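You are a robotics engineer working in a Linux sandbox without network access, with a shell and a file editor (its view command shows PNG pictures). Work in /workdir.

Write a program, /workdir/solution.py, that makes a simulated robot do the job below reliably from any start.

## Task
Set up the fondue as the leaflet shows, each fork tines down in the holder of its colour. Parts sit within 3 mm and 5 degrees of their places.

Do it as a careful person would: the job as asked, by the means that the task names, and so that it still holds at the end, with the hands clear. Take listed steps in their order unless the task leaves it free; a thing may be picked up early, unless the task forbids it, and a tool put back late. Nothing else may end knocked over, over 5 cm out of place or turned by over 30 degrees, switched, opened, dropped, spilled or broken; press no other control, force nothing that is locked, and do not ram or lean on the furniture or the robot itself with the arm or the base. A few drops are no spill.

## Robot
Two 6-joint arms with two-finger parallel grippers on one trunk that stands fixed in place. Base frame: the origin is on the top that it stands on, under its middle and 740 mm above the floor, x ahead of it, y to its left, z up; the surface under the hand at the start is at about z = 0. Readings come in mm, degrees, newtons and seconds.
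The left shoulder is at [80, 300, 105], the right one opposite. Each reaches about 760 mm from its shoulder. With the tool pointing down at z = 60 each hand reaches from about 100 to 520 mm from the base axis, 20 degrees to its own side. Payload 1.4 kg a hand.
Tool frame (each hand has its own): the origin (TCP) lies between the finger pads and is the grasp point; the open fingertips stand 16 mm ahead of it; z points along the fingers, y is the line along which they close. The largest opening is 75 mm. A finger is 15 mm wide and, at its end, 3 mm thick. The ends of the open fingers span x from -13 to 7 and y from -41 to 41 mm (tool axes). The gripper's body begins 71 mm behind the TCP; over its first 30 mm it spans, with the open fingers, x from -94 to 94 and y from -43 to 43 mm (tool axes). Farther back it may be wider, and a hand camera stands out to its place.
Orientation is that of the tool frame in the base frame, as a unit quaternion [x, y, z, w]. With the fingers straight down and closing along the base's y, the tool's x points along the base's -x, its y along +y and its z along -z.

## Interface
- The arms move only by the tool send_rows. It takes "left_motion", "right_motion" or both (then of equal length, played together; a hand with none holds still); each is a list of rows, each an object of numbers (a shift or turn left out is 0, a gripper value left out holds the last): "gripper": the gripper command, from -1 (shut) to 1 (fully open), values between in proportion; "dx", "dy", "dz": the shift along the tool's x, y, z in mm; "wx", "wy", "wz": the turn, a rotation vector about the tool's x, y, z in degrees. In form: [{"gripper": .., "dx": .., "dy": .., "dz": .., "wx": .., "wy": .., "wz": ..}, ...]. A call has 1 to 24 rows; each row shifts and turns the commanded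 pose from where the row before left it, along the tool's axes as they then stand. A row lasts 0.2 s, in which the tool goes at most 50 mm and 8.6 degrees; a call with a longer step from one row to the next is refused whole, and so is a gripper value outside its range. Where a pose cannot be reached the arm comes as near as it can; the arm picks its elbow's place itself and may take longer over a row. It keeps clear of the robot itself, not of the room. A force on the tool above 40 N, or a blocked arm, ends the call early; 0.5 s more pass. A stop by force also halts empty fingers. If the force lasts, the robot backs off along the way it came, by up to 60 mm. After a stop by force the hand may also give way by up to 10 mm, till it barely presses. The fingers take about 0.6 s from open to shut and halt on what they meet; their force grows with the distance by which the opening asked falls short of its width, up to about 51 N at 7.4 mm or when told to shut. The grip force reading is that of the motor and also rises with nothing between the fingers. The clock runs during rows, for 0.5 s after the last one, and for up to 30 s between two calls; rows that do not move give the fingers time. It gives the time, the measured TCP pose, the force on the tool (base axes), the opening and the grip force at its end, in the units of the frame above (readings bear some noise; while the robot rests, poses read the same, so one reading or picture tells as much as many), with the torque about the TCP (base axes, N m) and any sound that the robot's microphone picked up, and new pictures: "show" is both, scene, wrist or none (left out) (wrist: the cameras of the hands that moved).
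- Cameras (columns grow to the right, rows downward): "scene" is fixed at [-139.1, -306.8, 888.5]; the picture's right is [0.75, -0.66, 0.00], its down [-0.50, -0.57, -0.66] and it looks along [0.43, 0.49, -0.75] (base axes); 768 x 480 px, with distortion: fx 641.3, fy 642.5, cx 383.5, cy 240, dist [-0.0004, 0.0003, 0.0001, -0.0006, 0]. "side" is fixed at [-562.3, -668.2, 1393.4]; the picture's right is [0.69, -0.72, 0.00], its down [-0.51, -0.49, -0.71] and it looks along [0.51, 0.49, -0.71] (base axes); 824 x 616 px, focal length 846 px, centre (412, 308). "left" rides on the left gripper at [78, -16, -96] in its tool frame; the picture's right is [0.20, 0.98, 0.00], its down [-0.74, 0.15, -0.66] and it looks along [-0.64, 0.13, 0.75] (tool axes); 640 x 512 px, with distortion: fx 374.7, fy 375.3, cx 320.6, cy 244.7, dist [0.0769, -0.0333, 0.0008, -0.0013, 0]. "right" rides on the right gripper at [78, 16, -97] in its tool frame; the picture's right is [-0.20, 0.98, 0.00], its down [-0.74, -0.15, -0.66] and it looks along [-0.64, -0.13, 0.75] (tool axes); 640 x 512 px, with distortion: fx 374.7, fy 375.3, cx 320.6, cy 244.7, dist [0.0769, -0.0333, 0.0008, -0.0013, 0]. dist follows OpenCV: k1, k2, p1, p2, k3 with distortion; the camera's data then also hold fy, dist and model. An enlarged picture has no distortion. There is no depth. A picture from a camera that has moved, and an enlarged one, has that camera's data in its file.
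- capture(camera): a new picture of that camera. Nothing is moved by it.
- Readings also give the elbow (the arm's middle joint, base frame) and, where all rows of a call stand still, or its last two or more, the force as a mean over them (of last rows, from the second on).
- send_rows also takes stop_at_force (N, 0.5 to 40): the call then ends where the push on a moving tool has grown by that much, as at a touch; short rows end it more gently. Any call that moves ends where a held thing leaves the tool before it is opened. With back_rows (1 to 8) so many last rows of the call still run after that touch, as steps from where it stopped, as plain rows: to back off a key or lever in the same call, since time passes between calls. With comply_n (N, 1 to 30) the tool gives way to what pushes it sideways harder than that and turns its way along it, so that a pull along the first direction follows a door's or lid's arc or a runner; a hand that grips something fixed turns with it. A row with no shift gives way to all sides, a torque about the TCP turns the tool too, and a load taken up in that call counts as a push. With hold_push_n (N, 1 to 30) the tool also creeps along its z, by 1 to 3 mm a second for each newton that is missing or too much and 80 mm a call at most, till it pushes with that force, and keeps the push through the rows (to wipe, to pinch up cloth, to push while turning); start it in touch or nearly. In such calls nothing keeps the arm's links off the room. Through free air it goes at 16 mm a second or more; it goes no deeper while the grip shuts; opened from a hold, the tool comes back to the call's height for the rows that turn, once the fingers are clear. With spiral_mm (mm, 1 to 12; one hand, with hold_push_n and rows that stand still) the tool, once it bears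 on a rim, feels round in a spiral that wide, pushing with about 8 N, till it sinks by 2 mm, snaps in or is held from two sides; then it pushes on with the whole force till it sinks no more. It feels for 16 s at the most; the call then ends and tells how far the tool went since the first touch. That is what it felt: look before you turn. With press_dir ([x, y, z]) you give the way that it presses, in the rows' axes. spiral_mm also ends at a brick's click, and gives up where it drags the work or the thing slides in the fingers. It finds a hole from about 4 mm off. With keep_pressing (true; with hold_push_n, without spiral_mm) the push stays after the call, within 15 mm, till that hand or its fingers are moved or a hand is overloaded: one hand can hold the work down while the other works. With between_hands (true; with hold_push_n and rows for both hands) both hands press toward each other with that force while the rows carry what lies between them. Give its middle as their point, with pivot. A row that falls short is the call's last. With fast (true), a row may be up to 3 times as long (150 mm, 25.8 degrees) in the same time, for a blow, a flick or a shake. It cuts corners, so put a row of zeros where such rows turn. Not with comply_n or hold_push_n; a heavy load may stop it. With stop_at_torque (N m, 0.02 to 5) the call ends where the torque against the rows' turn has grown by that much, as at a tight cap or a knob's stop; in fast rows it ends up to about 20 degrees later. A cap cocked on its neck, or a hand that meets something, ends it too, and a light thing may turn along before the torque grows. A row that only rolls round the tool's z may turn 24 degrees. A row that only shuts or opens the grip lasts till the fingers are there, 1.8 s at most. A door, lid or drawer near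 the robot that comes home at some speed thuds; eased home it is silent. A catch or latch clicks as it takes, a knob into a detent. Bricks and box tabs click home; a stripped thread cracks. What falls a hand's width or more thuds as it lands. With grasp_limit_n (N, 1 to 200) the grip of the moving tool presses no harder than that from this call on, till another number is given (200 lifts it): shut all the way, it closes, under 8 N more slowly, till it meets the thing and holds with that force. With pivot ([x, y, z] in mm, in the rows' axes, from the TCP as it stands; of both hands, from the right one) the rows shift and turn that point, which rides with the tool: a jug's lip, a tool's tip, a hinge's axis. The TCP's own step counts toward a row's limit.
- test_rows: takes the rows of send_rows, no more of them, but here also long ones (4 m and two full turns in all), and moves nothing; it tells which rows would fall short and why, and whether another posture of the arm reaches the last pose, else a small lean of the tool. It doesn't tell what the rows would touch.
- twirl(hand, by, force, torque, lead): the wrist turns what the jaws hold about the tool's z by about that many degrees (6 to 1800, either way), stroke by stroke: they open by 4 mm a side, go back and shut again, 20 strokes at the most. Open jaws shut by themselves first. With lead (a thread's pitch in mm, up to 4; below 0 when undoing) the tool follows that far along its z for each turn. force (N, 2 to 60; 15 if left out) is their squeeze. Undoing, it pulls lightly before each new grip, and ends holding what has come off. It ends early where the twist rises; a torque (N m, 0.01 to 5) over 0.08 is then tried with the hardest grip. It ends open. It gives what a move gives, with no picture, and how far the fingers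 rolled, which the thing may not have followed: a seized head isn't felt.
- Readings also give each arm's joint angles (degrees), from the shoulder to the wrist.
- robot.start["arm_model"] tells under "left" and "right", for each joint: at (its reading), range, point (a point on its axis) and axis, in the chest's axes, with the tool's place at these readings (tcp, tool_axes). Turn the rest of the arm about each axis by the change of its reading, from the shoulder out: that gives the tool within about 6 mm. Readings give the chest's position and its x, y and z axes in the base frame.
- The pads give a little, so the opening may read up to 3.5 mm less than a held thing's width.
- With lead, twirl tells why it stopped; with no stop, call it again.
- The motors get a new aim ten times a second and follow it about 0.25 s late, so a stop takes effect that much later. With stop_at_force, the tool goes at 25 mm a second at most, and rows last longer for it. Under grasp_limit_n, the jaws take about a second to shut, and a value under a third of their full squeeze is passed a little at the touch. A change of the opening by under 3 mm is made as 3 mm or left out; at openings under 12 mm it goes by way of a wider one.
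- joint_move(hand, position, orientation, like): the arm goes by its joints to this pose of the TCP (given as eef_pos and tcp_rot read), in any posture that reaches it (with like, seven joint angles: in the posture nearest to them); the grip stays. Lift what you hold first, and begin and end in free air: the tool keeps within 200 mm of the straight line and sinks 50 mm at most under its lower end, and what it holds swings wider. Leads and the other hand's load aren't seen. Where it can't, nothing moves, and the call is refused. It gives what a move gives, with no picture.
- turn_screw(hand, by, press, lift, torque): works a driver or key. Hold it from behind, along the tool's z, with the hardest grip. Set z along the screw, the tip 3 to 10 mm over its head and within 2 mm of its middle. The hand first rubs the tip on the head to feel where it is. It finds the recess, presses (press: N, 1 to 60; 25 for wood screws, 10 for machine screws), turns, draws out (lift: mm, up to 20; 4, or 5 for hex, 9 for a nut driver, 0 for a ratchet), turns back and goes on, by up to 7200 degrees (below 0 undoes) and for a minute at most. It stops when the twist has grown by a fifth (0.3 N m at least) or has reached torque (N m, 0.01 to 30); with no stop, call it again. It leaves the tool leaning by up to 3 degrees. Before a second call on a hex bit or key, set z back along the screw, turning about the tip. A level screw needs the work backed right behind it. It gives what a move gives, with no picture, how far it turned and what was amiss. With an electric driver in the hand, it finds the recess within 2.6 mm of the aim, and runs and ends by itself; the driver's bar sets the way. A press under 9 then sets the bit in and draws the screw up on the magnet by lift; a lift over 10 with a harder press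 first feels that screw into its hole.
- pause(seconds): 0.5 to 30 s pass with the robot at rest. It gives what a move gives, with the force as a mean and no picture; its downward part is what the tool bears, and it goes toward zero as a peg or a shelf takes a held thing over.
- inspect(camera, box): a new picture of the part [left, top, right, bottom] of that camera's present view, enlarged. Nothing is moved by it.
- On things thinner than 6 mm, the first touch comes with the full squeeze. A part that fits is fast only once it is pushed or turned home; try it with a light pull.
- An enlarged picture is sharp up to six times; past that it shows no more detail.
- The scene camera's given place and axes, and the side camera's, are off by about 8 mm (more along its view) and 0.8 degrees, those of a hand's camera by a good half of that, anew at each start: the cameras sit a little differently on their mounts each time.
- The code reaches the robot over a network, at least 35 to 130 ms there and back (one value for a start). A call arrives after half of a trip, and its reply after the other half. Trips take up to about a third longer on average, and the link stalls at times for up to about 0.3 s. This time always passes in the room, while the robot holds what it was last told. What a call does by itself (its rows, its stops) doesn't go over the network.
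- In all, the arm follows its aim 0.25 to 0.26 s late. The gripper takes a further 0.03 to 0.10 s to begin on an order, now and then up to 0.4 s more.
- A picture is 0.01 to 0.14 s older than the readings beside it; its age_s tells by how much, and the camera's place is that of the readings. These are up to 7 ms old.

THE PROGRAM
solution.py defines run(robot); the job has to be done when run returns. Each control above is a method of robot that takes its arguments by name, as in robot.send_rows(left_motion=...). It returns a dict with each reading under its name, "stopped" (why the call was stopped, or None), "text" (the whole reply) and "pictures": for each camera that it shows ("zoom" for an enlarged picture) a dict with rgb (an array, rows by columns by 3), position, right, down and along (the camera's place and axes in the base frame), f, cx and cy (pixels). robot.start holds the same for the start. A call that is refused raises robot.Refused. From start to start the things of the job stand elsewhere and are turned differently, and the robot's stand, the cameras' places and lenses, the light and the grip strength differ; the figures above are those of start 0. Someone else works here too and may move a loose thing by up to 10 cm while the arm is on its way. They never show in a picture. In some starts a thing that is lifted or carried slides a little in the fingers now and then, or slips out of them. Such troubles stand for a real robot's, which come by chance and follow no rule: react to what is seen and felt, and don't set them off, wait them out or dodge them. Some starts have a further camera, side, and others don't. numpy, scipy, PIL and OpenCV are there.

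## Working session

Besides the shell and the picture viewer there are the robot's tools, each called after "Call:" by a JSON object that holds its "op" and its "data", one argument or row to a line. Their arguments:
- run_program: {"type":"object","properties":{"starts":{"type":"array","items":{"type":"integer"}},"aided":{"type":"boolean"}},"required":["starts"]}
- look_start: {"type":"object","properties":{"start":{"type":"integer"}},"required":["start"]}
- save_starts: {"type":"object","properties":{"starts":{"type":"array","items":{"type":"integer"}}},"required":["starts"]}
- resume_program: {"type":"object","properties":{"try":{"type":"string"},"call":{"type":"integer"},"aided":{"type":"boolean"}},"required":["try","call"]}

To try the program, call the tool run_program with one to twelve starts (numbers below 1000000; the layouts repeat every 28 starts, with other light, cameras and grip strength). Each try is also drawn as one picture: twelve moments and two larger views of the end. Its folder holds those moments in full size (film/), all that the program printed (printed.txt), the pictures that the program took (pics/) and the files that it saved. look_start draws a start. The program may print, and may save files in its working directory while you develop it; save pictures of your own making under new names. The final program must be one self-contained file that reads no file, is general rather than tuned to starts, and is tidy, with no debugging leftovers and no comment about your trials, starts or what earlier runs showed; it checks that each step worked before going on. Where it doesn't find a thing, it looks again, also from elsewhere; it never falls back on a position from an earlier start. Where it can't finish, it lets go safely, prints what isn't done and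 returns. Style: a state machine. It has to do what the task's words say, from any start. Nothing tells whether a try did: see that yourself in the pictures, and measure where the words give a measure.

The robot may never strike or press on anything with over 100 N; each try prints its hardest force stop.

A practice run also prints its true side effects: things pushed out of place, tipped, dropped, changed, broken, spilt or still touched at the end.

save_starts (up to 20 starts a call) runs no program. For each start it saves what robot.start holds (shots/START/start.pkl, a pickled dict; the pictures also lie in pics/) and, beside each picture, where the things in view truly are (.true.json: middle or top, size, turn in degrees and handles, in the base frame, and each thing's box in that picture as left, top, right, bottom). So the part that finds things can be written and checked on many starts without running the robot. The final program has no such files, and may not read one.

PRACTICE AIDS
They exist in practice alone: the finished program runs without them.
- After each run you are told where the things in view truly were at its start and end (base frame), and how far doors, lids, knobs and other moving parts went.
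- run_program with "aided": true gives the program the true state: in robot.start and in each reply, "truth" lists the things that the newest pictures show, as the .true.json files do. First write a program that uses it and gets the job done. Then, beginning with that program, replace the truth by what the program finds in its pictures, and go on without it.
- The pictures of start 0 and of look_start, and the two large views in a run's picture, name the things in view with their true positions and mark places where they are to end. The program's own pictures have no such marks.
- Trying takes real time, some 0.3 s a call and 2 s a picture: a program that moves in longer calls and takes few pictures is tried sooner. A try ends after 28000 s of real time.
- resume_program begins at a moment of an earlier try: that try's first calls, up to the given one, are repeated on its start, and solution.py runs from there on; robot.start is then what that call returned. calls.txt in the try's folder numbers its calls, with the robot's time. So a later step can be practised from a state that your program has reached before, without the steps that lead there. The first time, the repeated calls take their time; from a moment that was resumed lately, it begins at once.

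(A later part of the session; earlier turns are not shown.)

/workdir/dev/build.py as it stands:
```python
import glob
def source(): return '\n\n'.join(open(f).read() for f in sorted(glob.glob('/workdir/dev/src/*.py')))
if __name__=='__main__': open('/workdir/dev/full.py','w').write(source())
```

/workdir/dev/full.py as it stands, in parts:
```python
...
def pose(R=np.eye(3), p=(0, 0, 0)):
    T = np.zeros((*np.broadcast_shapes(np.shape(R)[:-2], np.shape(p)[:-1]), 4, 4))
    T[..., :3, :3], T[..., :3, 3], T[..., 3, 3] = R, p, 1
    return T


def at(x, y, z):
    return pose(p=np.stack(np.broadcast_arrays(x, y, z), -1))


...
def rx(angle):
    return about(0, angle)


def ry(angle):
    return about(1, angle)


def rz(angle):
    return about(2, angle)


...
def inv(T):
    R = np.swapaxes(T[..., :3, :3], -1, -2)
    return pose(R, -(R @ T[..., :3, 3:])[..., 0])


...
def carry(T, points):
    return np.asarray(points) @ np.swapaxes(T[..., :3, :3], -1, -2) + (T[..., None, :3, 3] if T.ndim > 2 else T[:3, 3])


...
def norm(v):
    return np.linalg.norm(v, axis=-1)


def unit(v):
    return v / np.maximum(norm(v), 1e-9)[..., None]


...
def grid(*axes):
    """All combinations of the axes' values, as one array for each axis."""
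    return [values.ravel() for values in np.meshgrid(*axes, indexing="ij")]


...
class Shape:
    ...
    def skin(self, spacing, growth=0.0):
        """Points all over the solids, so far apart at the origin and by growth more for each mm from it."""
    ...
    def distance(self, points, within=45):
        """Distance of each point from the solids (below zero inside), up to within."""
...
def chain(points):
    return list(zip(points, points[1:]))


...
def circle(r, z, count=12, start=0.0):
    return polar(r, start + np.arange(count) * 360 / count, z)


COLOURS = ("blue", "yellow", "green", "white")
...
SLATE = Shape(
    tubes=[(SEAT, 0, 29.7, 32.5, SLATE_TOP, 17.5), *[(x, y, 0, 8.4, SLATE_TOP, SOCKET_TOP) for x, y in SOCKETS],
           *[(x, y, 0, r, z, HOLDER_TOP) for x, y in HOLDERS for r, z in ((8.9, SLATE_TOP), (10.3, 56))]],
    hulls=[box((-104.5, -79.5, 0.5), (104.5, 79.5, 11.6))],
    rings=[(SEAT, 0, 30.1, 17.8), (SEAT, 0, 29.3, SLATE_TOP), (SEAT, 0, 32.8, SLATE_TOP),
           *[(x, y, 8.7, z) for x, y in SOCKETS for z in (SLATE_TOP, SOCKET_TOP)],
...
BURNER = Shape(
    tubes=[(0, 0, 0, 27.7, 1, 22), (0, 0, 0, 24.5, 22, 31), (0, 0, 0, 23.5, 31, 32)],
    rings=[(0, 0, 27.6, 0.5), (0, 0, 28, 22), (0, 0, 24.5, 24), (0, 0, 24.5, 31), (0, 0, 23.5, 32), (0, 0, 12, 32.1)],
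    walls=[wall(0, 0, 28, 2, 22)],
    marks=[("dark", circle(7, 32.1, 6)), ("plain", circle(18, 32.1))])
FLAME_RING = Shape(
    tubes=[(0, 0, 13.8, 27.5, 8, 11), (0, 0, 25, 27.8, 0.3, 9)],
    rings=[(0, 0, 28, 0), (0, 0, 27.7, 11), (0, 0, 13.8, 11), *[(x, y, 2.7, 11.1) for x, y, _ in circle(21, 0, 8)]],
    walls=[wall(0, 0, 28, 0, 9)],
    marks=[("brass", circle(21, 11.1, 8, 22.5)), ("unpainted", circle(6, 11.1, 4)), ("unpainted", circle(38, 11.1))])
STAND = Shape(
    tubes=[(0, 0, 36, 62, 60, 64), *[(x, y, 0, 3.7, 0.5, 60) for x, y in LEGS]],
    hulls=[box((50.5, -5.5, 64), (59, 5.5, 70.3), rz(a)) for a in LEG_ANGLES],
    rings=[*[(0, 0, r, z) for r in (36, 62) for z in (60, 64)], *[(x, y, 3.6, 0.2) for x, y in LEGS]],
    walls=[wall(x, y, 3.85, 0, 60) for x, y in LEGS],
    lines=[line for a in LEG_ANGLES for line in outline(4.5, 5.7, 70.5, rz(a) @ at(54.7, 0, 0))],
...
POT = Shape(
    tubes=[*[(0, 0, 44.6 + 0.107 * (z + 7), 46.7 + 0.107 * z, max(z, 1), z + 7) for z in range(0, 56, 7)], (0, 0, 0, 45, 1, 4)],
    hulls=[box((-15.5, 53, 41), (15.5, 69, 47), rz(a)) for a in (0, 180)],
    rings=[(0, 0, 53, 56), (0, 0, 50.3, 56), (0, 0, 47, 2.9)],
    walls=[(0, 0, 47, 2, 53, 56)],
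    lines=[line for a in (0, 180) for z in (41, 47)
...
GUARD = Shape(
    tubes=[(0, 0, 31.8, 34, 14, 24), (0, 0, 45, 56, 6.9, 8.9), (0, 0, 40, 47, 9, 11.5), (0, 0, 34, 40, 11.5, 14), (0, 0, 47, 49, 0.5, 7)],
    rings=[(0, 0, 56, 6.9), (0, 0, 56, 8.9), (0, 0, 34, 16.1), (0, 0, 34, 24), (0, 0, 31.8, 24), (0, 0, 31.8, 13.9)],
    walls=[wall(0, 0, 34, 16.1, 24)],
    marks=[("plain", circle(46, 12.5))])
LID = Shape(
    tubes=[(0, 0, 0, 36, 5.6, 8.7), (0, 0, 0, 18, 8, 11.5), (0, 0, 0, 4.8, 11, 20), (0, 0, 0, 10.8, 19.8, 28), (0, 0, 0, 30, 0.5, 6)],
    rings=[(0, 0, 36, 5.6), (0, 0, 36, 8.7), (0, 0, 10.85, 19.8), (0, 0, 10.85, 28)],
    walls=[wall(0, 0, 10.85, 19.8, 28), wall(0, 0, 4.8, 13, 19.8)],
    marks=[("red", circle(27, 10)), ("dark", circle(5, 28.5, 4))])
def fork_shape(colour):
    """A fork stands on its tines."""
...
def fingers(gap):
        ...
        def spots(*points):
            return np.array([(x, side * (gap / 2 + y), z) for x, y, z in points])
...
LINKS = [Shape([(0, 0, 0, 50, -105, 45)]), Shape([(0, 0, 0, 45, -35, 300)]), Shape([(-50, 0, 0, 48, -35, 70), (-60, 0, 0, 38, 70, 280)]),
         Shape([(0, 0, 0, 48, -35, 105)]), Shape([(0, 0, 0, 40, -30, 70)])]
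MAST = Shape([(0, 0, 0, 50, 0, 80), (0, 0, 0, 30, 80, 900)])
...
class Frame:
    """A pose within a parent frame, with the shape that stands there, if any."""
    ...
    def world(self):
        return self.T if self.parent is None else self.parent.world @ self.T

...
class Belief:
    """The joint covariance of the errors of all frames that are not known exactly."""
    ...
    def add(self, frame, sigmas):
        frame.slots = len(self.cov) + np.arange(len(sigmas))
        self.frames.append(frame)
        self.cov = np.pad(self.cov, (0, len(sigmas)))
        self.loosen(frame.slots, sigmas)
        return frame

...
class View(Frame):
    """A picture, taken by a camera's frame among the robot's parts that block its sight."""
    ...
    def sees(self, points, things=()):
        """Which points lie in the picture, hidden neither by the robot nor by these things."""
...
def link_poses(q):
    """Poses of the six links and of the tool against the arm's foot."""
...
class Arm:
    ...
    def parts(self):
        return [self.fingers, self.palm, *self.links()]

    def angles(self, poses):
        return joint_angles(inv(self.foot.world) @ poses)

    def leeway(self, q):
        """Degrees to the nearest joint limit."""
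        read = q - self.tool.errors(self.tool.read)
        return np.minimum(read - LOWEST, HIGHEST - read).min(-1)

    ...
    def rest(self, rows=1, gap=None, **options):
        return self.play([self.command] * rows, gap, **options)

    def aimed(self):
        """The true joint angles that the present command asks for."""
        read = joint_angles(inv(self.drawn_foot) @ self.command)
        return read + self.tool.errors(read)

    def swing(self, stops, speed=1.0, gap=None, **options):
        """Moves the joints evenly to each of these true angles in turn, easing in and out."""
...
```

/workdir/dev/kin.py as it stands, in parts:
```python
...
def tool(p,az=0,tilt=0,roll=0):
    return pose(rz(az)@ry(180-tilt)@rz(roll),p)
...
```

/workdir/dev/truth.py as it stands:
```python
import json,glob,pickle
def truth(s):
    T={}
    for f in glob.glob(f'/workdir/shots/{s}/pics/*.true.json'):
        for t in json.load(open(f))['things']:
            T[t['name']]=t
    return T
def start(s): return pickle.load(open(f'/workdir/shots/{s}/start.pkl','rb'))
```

View /workdir/view/a.png

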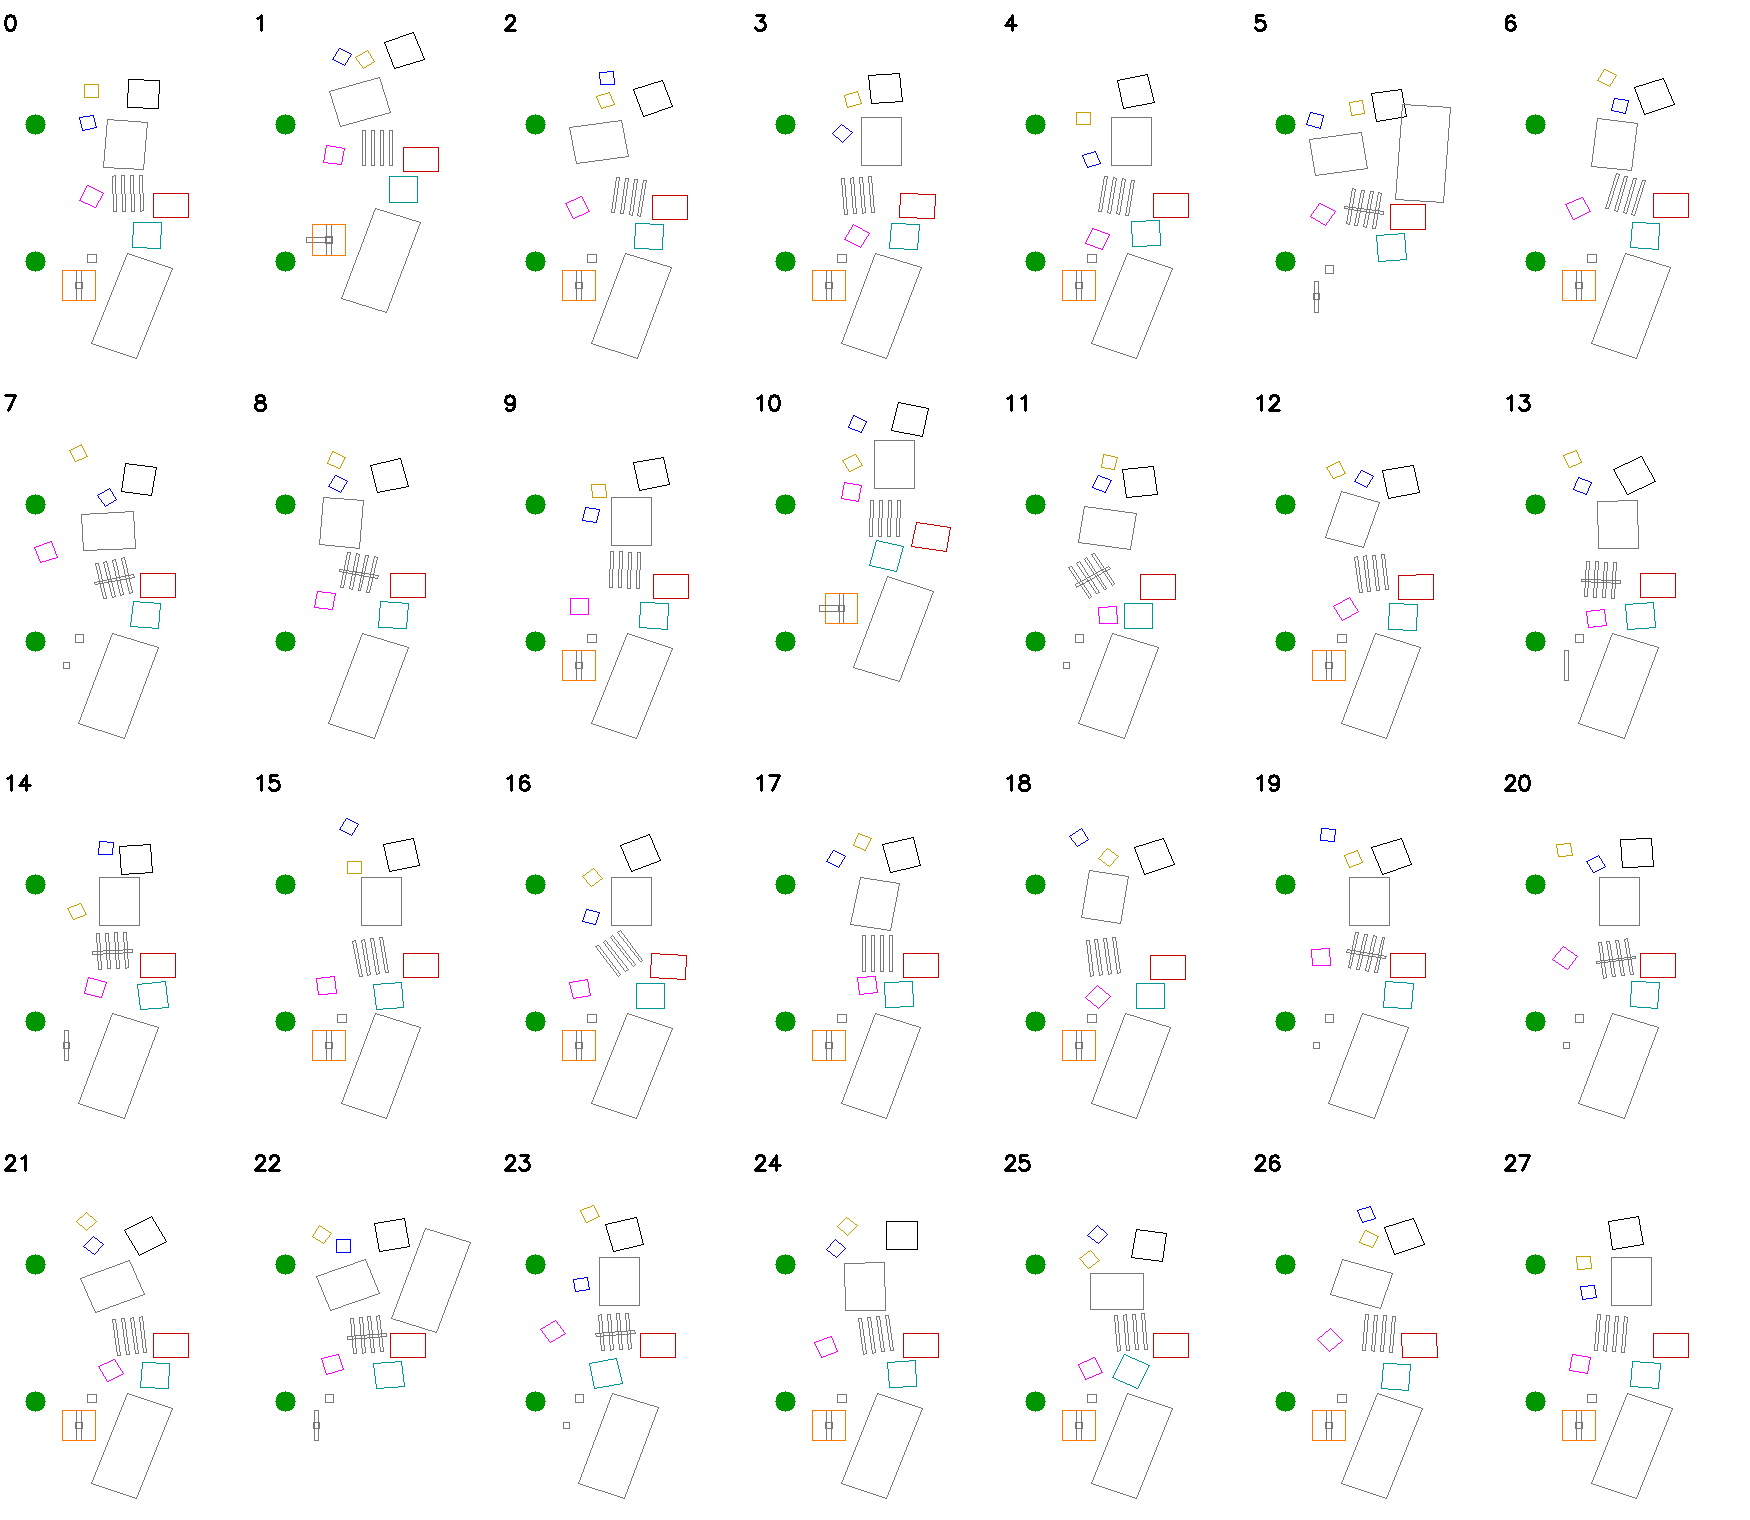

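```bash
cd /workdir/dev; cat > src/g_room.py <<'EOF'
# ---------------------------------------------------------------- the room: things, clearance, routes and places to look from

class Setback(Exception):
    """A step did not work out."""


class Thing(Frame):
    """A part of the set. It looks the same again after a turn by period about its own axis."""

    def __init__(self, name, shape, period, weight=0.0):
        super().__init__(shape=shape)
        self.name, self.period, self.weight = name, period, weight
        self.known, self.skin = False, shape.skin(9)


class Room:
    LOW_CLUTTER, HIGH_CLUTTER = 170, 290      # how high things that are not part of the set may stand, near and far

    def __init__(self, robot):
        self.robot, self.belief = robot, Belief()
        self.arms = [Arm(robot, self.belief, name) for name in ("left", "right")]
        self.slate = Thing("slate", SLATE, 360)
        self.stack = [Thing("burner", BURNER, 5, 1.5), Thing("flame ring", FLAME_RING, 45, 0.5), Thing("stand", STAND, 120, 2),
                      Thing("pot", POT, 180, 4), Thing("splash guard", GUARD, 5, 1), Thing("lid", LID, 5, 0.7)]
        self.forks = [Thing(colour + " fork", fork_shape(colour), 5, 0.2) for colour in COLOURS]
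        self.things = [self.belief.add(thing, np.ones(6)) for thing in (self.slate, *self.stack, *self.forks)]
        self.fixtures, self.ground = [Frame(shape=MAST)], np.zeros((0, 2))
        self.finger_skin = fingers(0).skin(3, 0.2)
        self.link_skins = [shape.skin(40) for shape in LINKS]
        self.random = np.random.default_rng(0)

    def other(self, arm):
        return self.arms[arm is self.arms[0]]

    def standing(self, without=()):
        return [thing for thing in self.things if thing.known and thing not in without]

    def claim(self, points, radius=0):
        """Adds these points to the ground over which the hands may work low."""
        self.ground = np.vstack([self.ground, (points[:, None] + circle(radius, 0))[..., :2].reshape(-1, 2)])
        self.ground = self.ground[ConvexHull(self.ground).vertices]

    def clutter(self, arm, points, ground=()):
        """The height up to which something unknown may stand under each point."""
        shoulder, xy = arm.foot.world[:2, 3], points[..., :2]
        height = np.clip(self.LOW_CLUTTER + 1.4 * (norm(xy - shoulder) - 330), self.LOW_CLUTTER, self.HIGH_CLUTTER)
        ground = np.vstack([self.ground, *ground])
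        if len(ground):
            sides = ConvexHull(np.vstack([ground, ground + 80 * unit(shoulder - ground)])).equations
            height = np.minimum(height, 2.5 * ((xy @ sides[:, :2].T + sides[:, 2]).max(-1) - 15))
        return height.clip(0)

    def hand(self, arm, gap):
        """Points on a hand, and how much room to leave round each."""
        points = np.vstack([self.finger_skin + np.outer(np.sign(self.finger_skin[:, 1] + 1e-9), (0, gap / 2, 0)), arm.palm_skin])
        return points, 0.07 * (norm(points[:, [0, 2]]) - 25).clip(0)

    @staticmethod
    def nearest(points, obstacles):
        """Distance of each point from the nearest of the obstacles."""
        room, flat = np.full(points.shape[:-1], 45.0), points.reshape(-1, 3)
        low, high = flat.min(0), flat.max(0)
        for obstacle in obstacles:
            T = obstacle.world
            middle = carry(T, obstacle.shape.middle)
            if norm(middle - middle.clip(low, high)) < obstacle.shape.radius + 45:
                room = np.minimum(room, obstacle.shape.distance(carry(inv(T), flat)).reshape(room.shape))
        return room

    def clearance(self, arm, q, gap, obstacles, load=None, ground=()):
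        """The least room round the arm, its hand and the points of its load, at each of these joint angles."""
        poses = [arm.foot.world @ T for T in link_poses(q)]
        points, pads = self.hand(arm, gap)
        if load is not None:
            points, pads = np.vstack([points, load]), np.r_[pads, np.zeros(len(load))]
        points = carry(poses[6], points)
        above = points[..., 2] - self.clutter(arm, points, ground)
        own = np.minimum(*(LINKS[i].distance(carry(inv(poses[i]), points)) for i in (0, 1)))
        room = np.minimum(np.minimum(above, own), self.nearest(points, obstacles)) - pads
        links = np.concatenate([carry(poses[i], self.link_skins[i]) for i in (1, 2, 3, 4)], 1)
        return np.minimum(room.min(1), self.nearest(links, obstacles).min(1) - 10)

    def obstacles(self, arm, without=()):
        return [*self.standing([arm.held, *without]), *self.fixtures, *self.other(arm).parts()]

    def room_to_move(self, arm, q):
        load = carry(arm.held.T, arm.held.skin) if arm.held else None
        return self.clearance(arm, q, arm.gap, self.obstacles(arm), load)

    def route(self, arm, goal):
        """Joint angles to pass through on a clear way to the goal."""
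        start = arm.aimed()
        ends = self.room_to_move(arm, np.array([start, goal]))
        hands = link_poses([start, goal])[6][:, :3, 3]

        def clear(a, b):
            path = np.linspace(a, b, int(np.abs(b - a) @ (9, 9, 8, 5, 4, 3) / 20) + 3)
            away = norm(link_poses(path)[6][:, None, :3, 3] - hands)
            wanted = np.minimum((ends - 1.5 + 0.12 * away).min(1), 22)
            return all((self.room_to_move(arm, path[i::3]) > wanted[i::3]).all() for i in range(3))

        if clear(start, goal):
            return [goal]
        for lift in (4, 8, 14, 22, 32, 45):
            ups = [q - (0, lift, 0, 0, 0, 0) for q in (start, goal)]
            for way in ([(ups[0] + ups[1]) / 2], ups[1:], ups[:1], ups):
                if all(clear(a, b) for a, b in chain([start, *way, goal])):
                    return [*way, goal]
        for spread in np.linspace(0.3, 1.5, 80):
            way = [q + spread * self.random.normal((0, -20, 0, 0, 0, 0), (15, 12, 15, 15, 15, 25)) for q in (start, goal)]
            if arm.leeway(np.array(way)).min() > 3 and all(clear(a, b) for a, b in chain([start, *way, goal])):
                return [*way, goal]
        raise Setback(f"no clear way for the {arm.name} arm")

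    def go(self, arm, goal):
        arm.swing(self.route(arm, goal), 0.6 if arm.held else 0.9)

    def park(self, arm):
        goal = np.array([10 * arm.side, -25, 85, 75, 0, 0])
        if np.abs(arm.aimed() - goal).max() > 5:
            self.go(arm, goal)

    def vantage(self, arm, spots, weights, distance, shun=()):
        """Joint angles from which the hand's camera sees most of these spots, and the weight that it sees."""
        count, random = 6000, self.random
        aims = spots[random.choice(len(spots), count, p=weights / weights.sum())]
        cameras = (pose(p=aims) @ rz(random.uniform(0, 360, count)) @ ry(180 - random.uniform(0, 50, count))
                   @ at(0, 0, -distance * random.uniform(0.8, 1.25, count)) @ rz(random.uniform(0, 360, count))
                   @ rx(-random.uniform(8, 22, count)))
        q = arm.angles(cameras @ inv(arm.camera.T))
        reachable = np.flatnonzero(arm.leeway(q) > 4)
        cameras, q = cameras[reachable], q[reachable]
        local = carry(inv(cameras), spots)
        across, down = (local[..., i] / local[..., 2].clip(1) for i in (0, 1))
        seen = (np.abs(across) < 0.72) & (down > -0.56) & (down < -0.1) & (local[..., 2] < 1.7 * distance)
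        rays = unit(cameras[:, None, :3, 3] - spots)
        worth = (seen * rays[..., 2]) @ weights
        score = worth * (1 - 0.0012 * np.abs(q - arm.tool.q) @ (1, 1, 1, 0.5, 0.5, 0.3))
        for eye in shun:
            score *= 1 - 0.7 * np.exp(-(norm(cameras[:, :3, 3] - eye) / 120) ** 2)
        for batch in np.array_split(np.argsort(-score), len(score) // 60 + 1):
            roomy = batch[self.room_to_move(arm, q[batch]) > 22] if len(batch) else batch
            if len(roomy):
                return q[roomy[0]], worth[roomy[0]]
        return None, 0.0
EOF
cat > ex4.py <<'EOF'
from full import *
import pickle,time
np.set_printoptions(precision=2,suppress=True,linewidth=200)
def run(robot):
    room=Room(robot); log=[]
    def snap(arm,tag,r):
        p=dict(r['pictures'][arm.name]); p['rgb']=cv2.imencode('.png',p['rgb'])[1]
        log.append(dict(arm=arm.name,tag=tag,pic=p,reply={k:v for k,v in r.items() if k not in('pictures','text')}))
    for arm in room.arms:
        arm.swing([arm.aimed()-(0,30,0,0,0,0)],.8)
    for arm in room.arms:
        room.park(arm)
        for gap in (12,40,75): arm.rest(3,gap); snap(arm,'gap',arm.rest(1,show='wrist'))
    x,y=grid(np.arange(100,680,40.),np.arange(-260,740,40.)); spots=np.c_[x,y,0*x]; w=np.ones(len(x))
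    for k in range(9):
        t=time.time(); opts=[(room.vantage(a,spots,w,400),a) for a in room.arms]
        (q,worth),arm=max(opts,key=lambda o:o[0][1]); 
        room.park(room.other(arm)); room.go(arm,q); r=arm.rest(3,show='wrist'); snap(arm,'survey',r)
        v=View(r['pictures'][arm.name],arm.camera,arm.parts())
        seen=np.all([v.sees(spots+d) for d in circle(45,20,4)],0)&(norm(spots-v.world[:3,3])<650); w[seen]*=.15
        print(arm.name,q,v.world[:3,3],v.world[:3,2],round(worth,1),(w==1).sum(),round(time.time()-t,1))
    pickle.dump(dict(start={k:v for k,v in robot.start.items()},log=log),open('log.pkl','wb'))
EOF
python build.py; cat > ../solution.py <<'EOF'
import sys
sys.path.insert(0,'/workdir/dev')
from ex4 import run
EOF
python - <<'EOF'
from full import *
from truth import *
import time
np.set_printoptions(precision=2,suppress=True,linewidth=200)
class R: pass
r=R(); r.start=start(0); room=Room(r)
x,y=grid(np.arange(100,680,40.),np.arange(-260,740,40.)); spots=np.c_[x,y,0*x]; w=np.ones(len(x))
for a in room.arms:
    t=time.time(); q,wo=room.vantage(a,spots,w,400); print(q,wo,time.time()-t,(a.foot.world@link_poses(q)[6]@a.camera.T)[:3,2:].T)
    print((a.foot.world@link_poses([10,-25,85,75,0,0])[6])[:3,2:].T)
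EOF
```

```text
[ 14.42 -32.68  98.67  78.63  24.97 -94.79] 53.622416010990506 0.017069339752197266 [[  0.32   0.35  -0.88]
 [237.87 201.92 426.48]]
[[  0.7    0.12  -0.71]
 [286.13 339.87 317.28]]
[ -1.7   -0.48  86.16  72.43 -46.28 109.94] 67.35313446969772 0.014832496643066406 [[   0.03    0.16   -0.99]
 [ 390.38 -184.11  427.7 ]]
[[   0.7     0.12   -0.71]
 [ 286.13 -260.13  317.28]]
```

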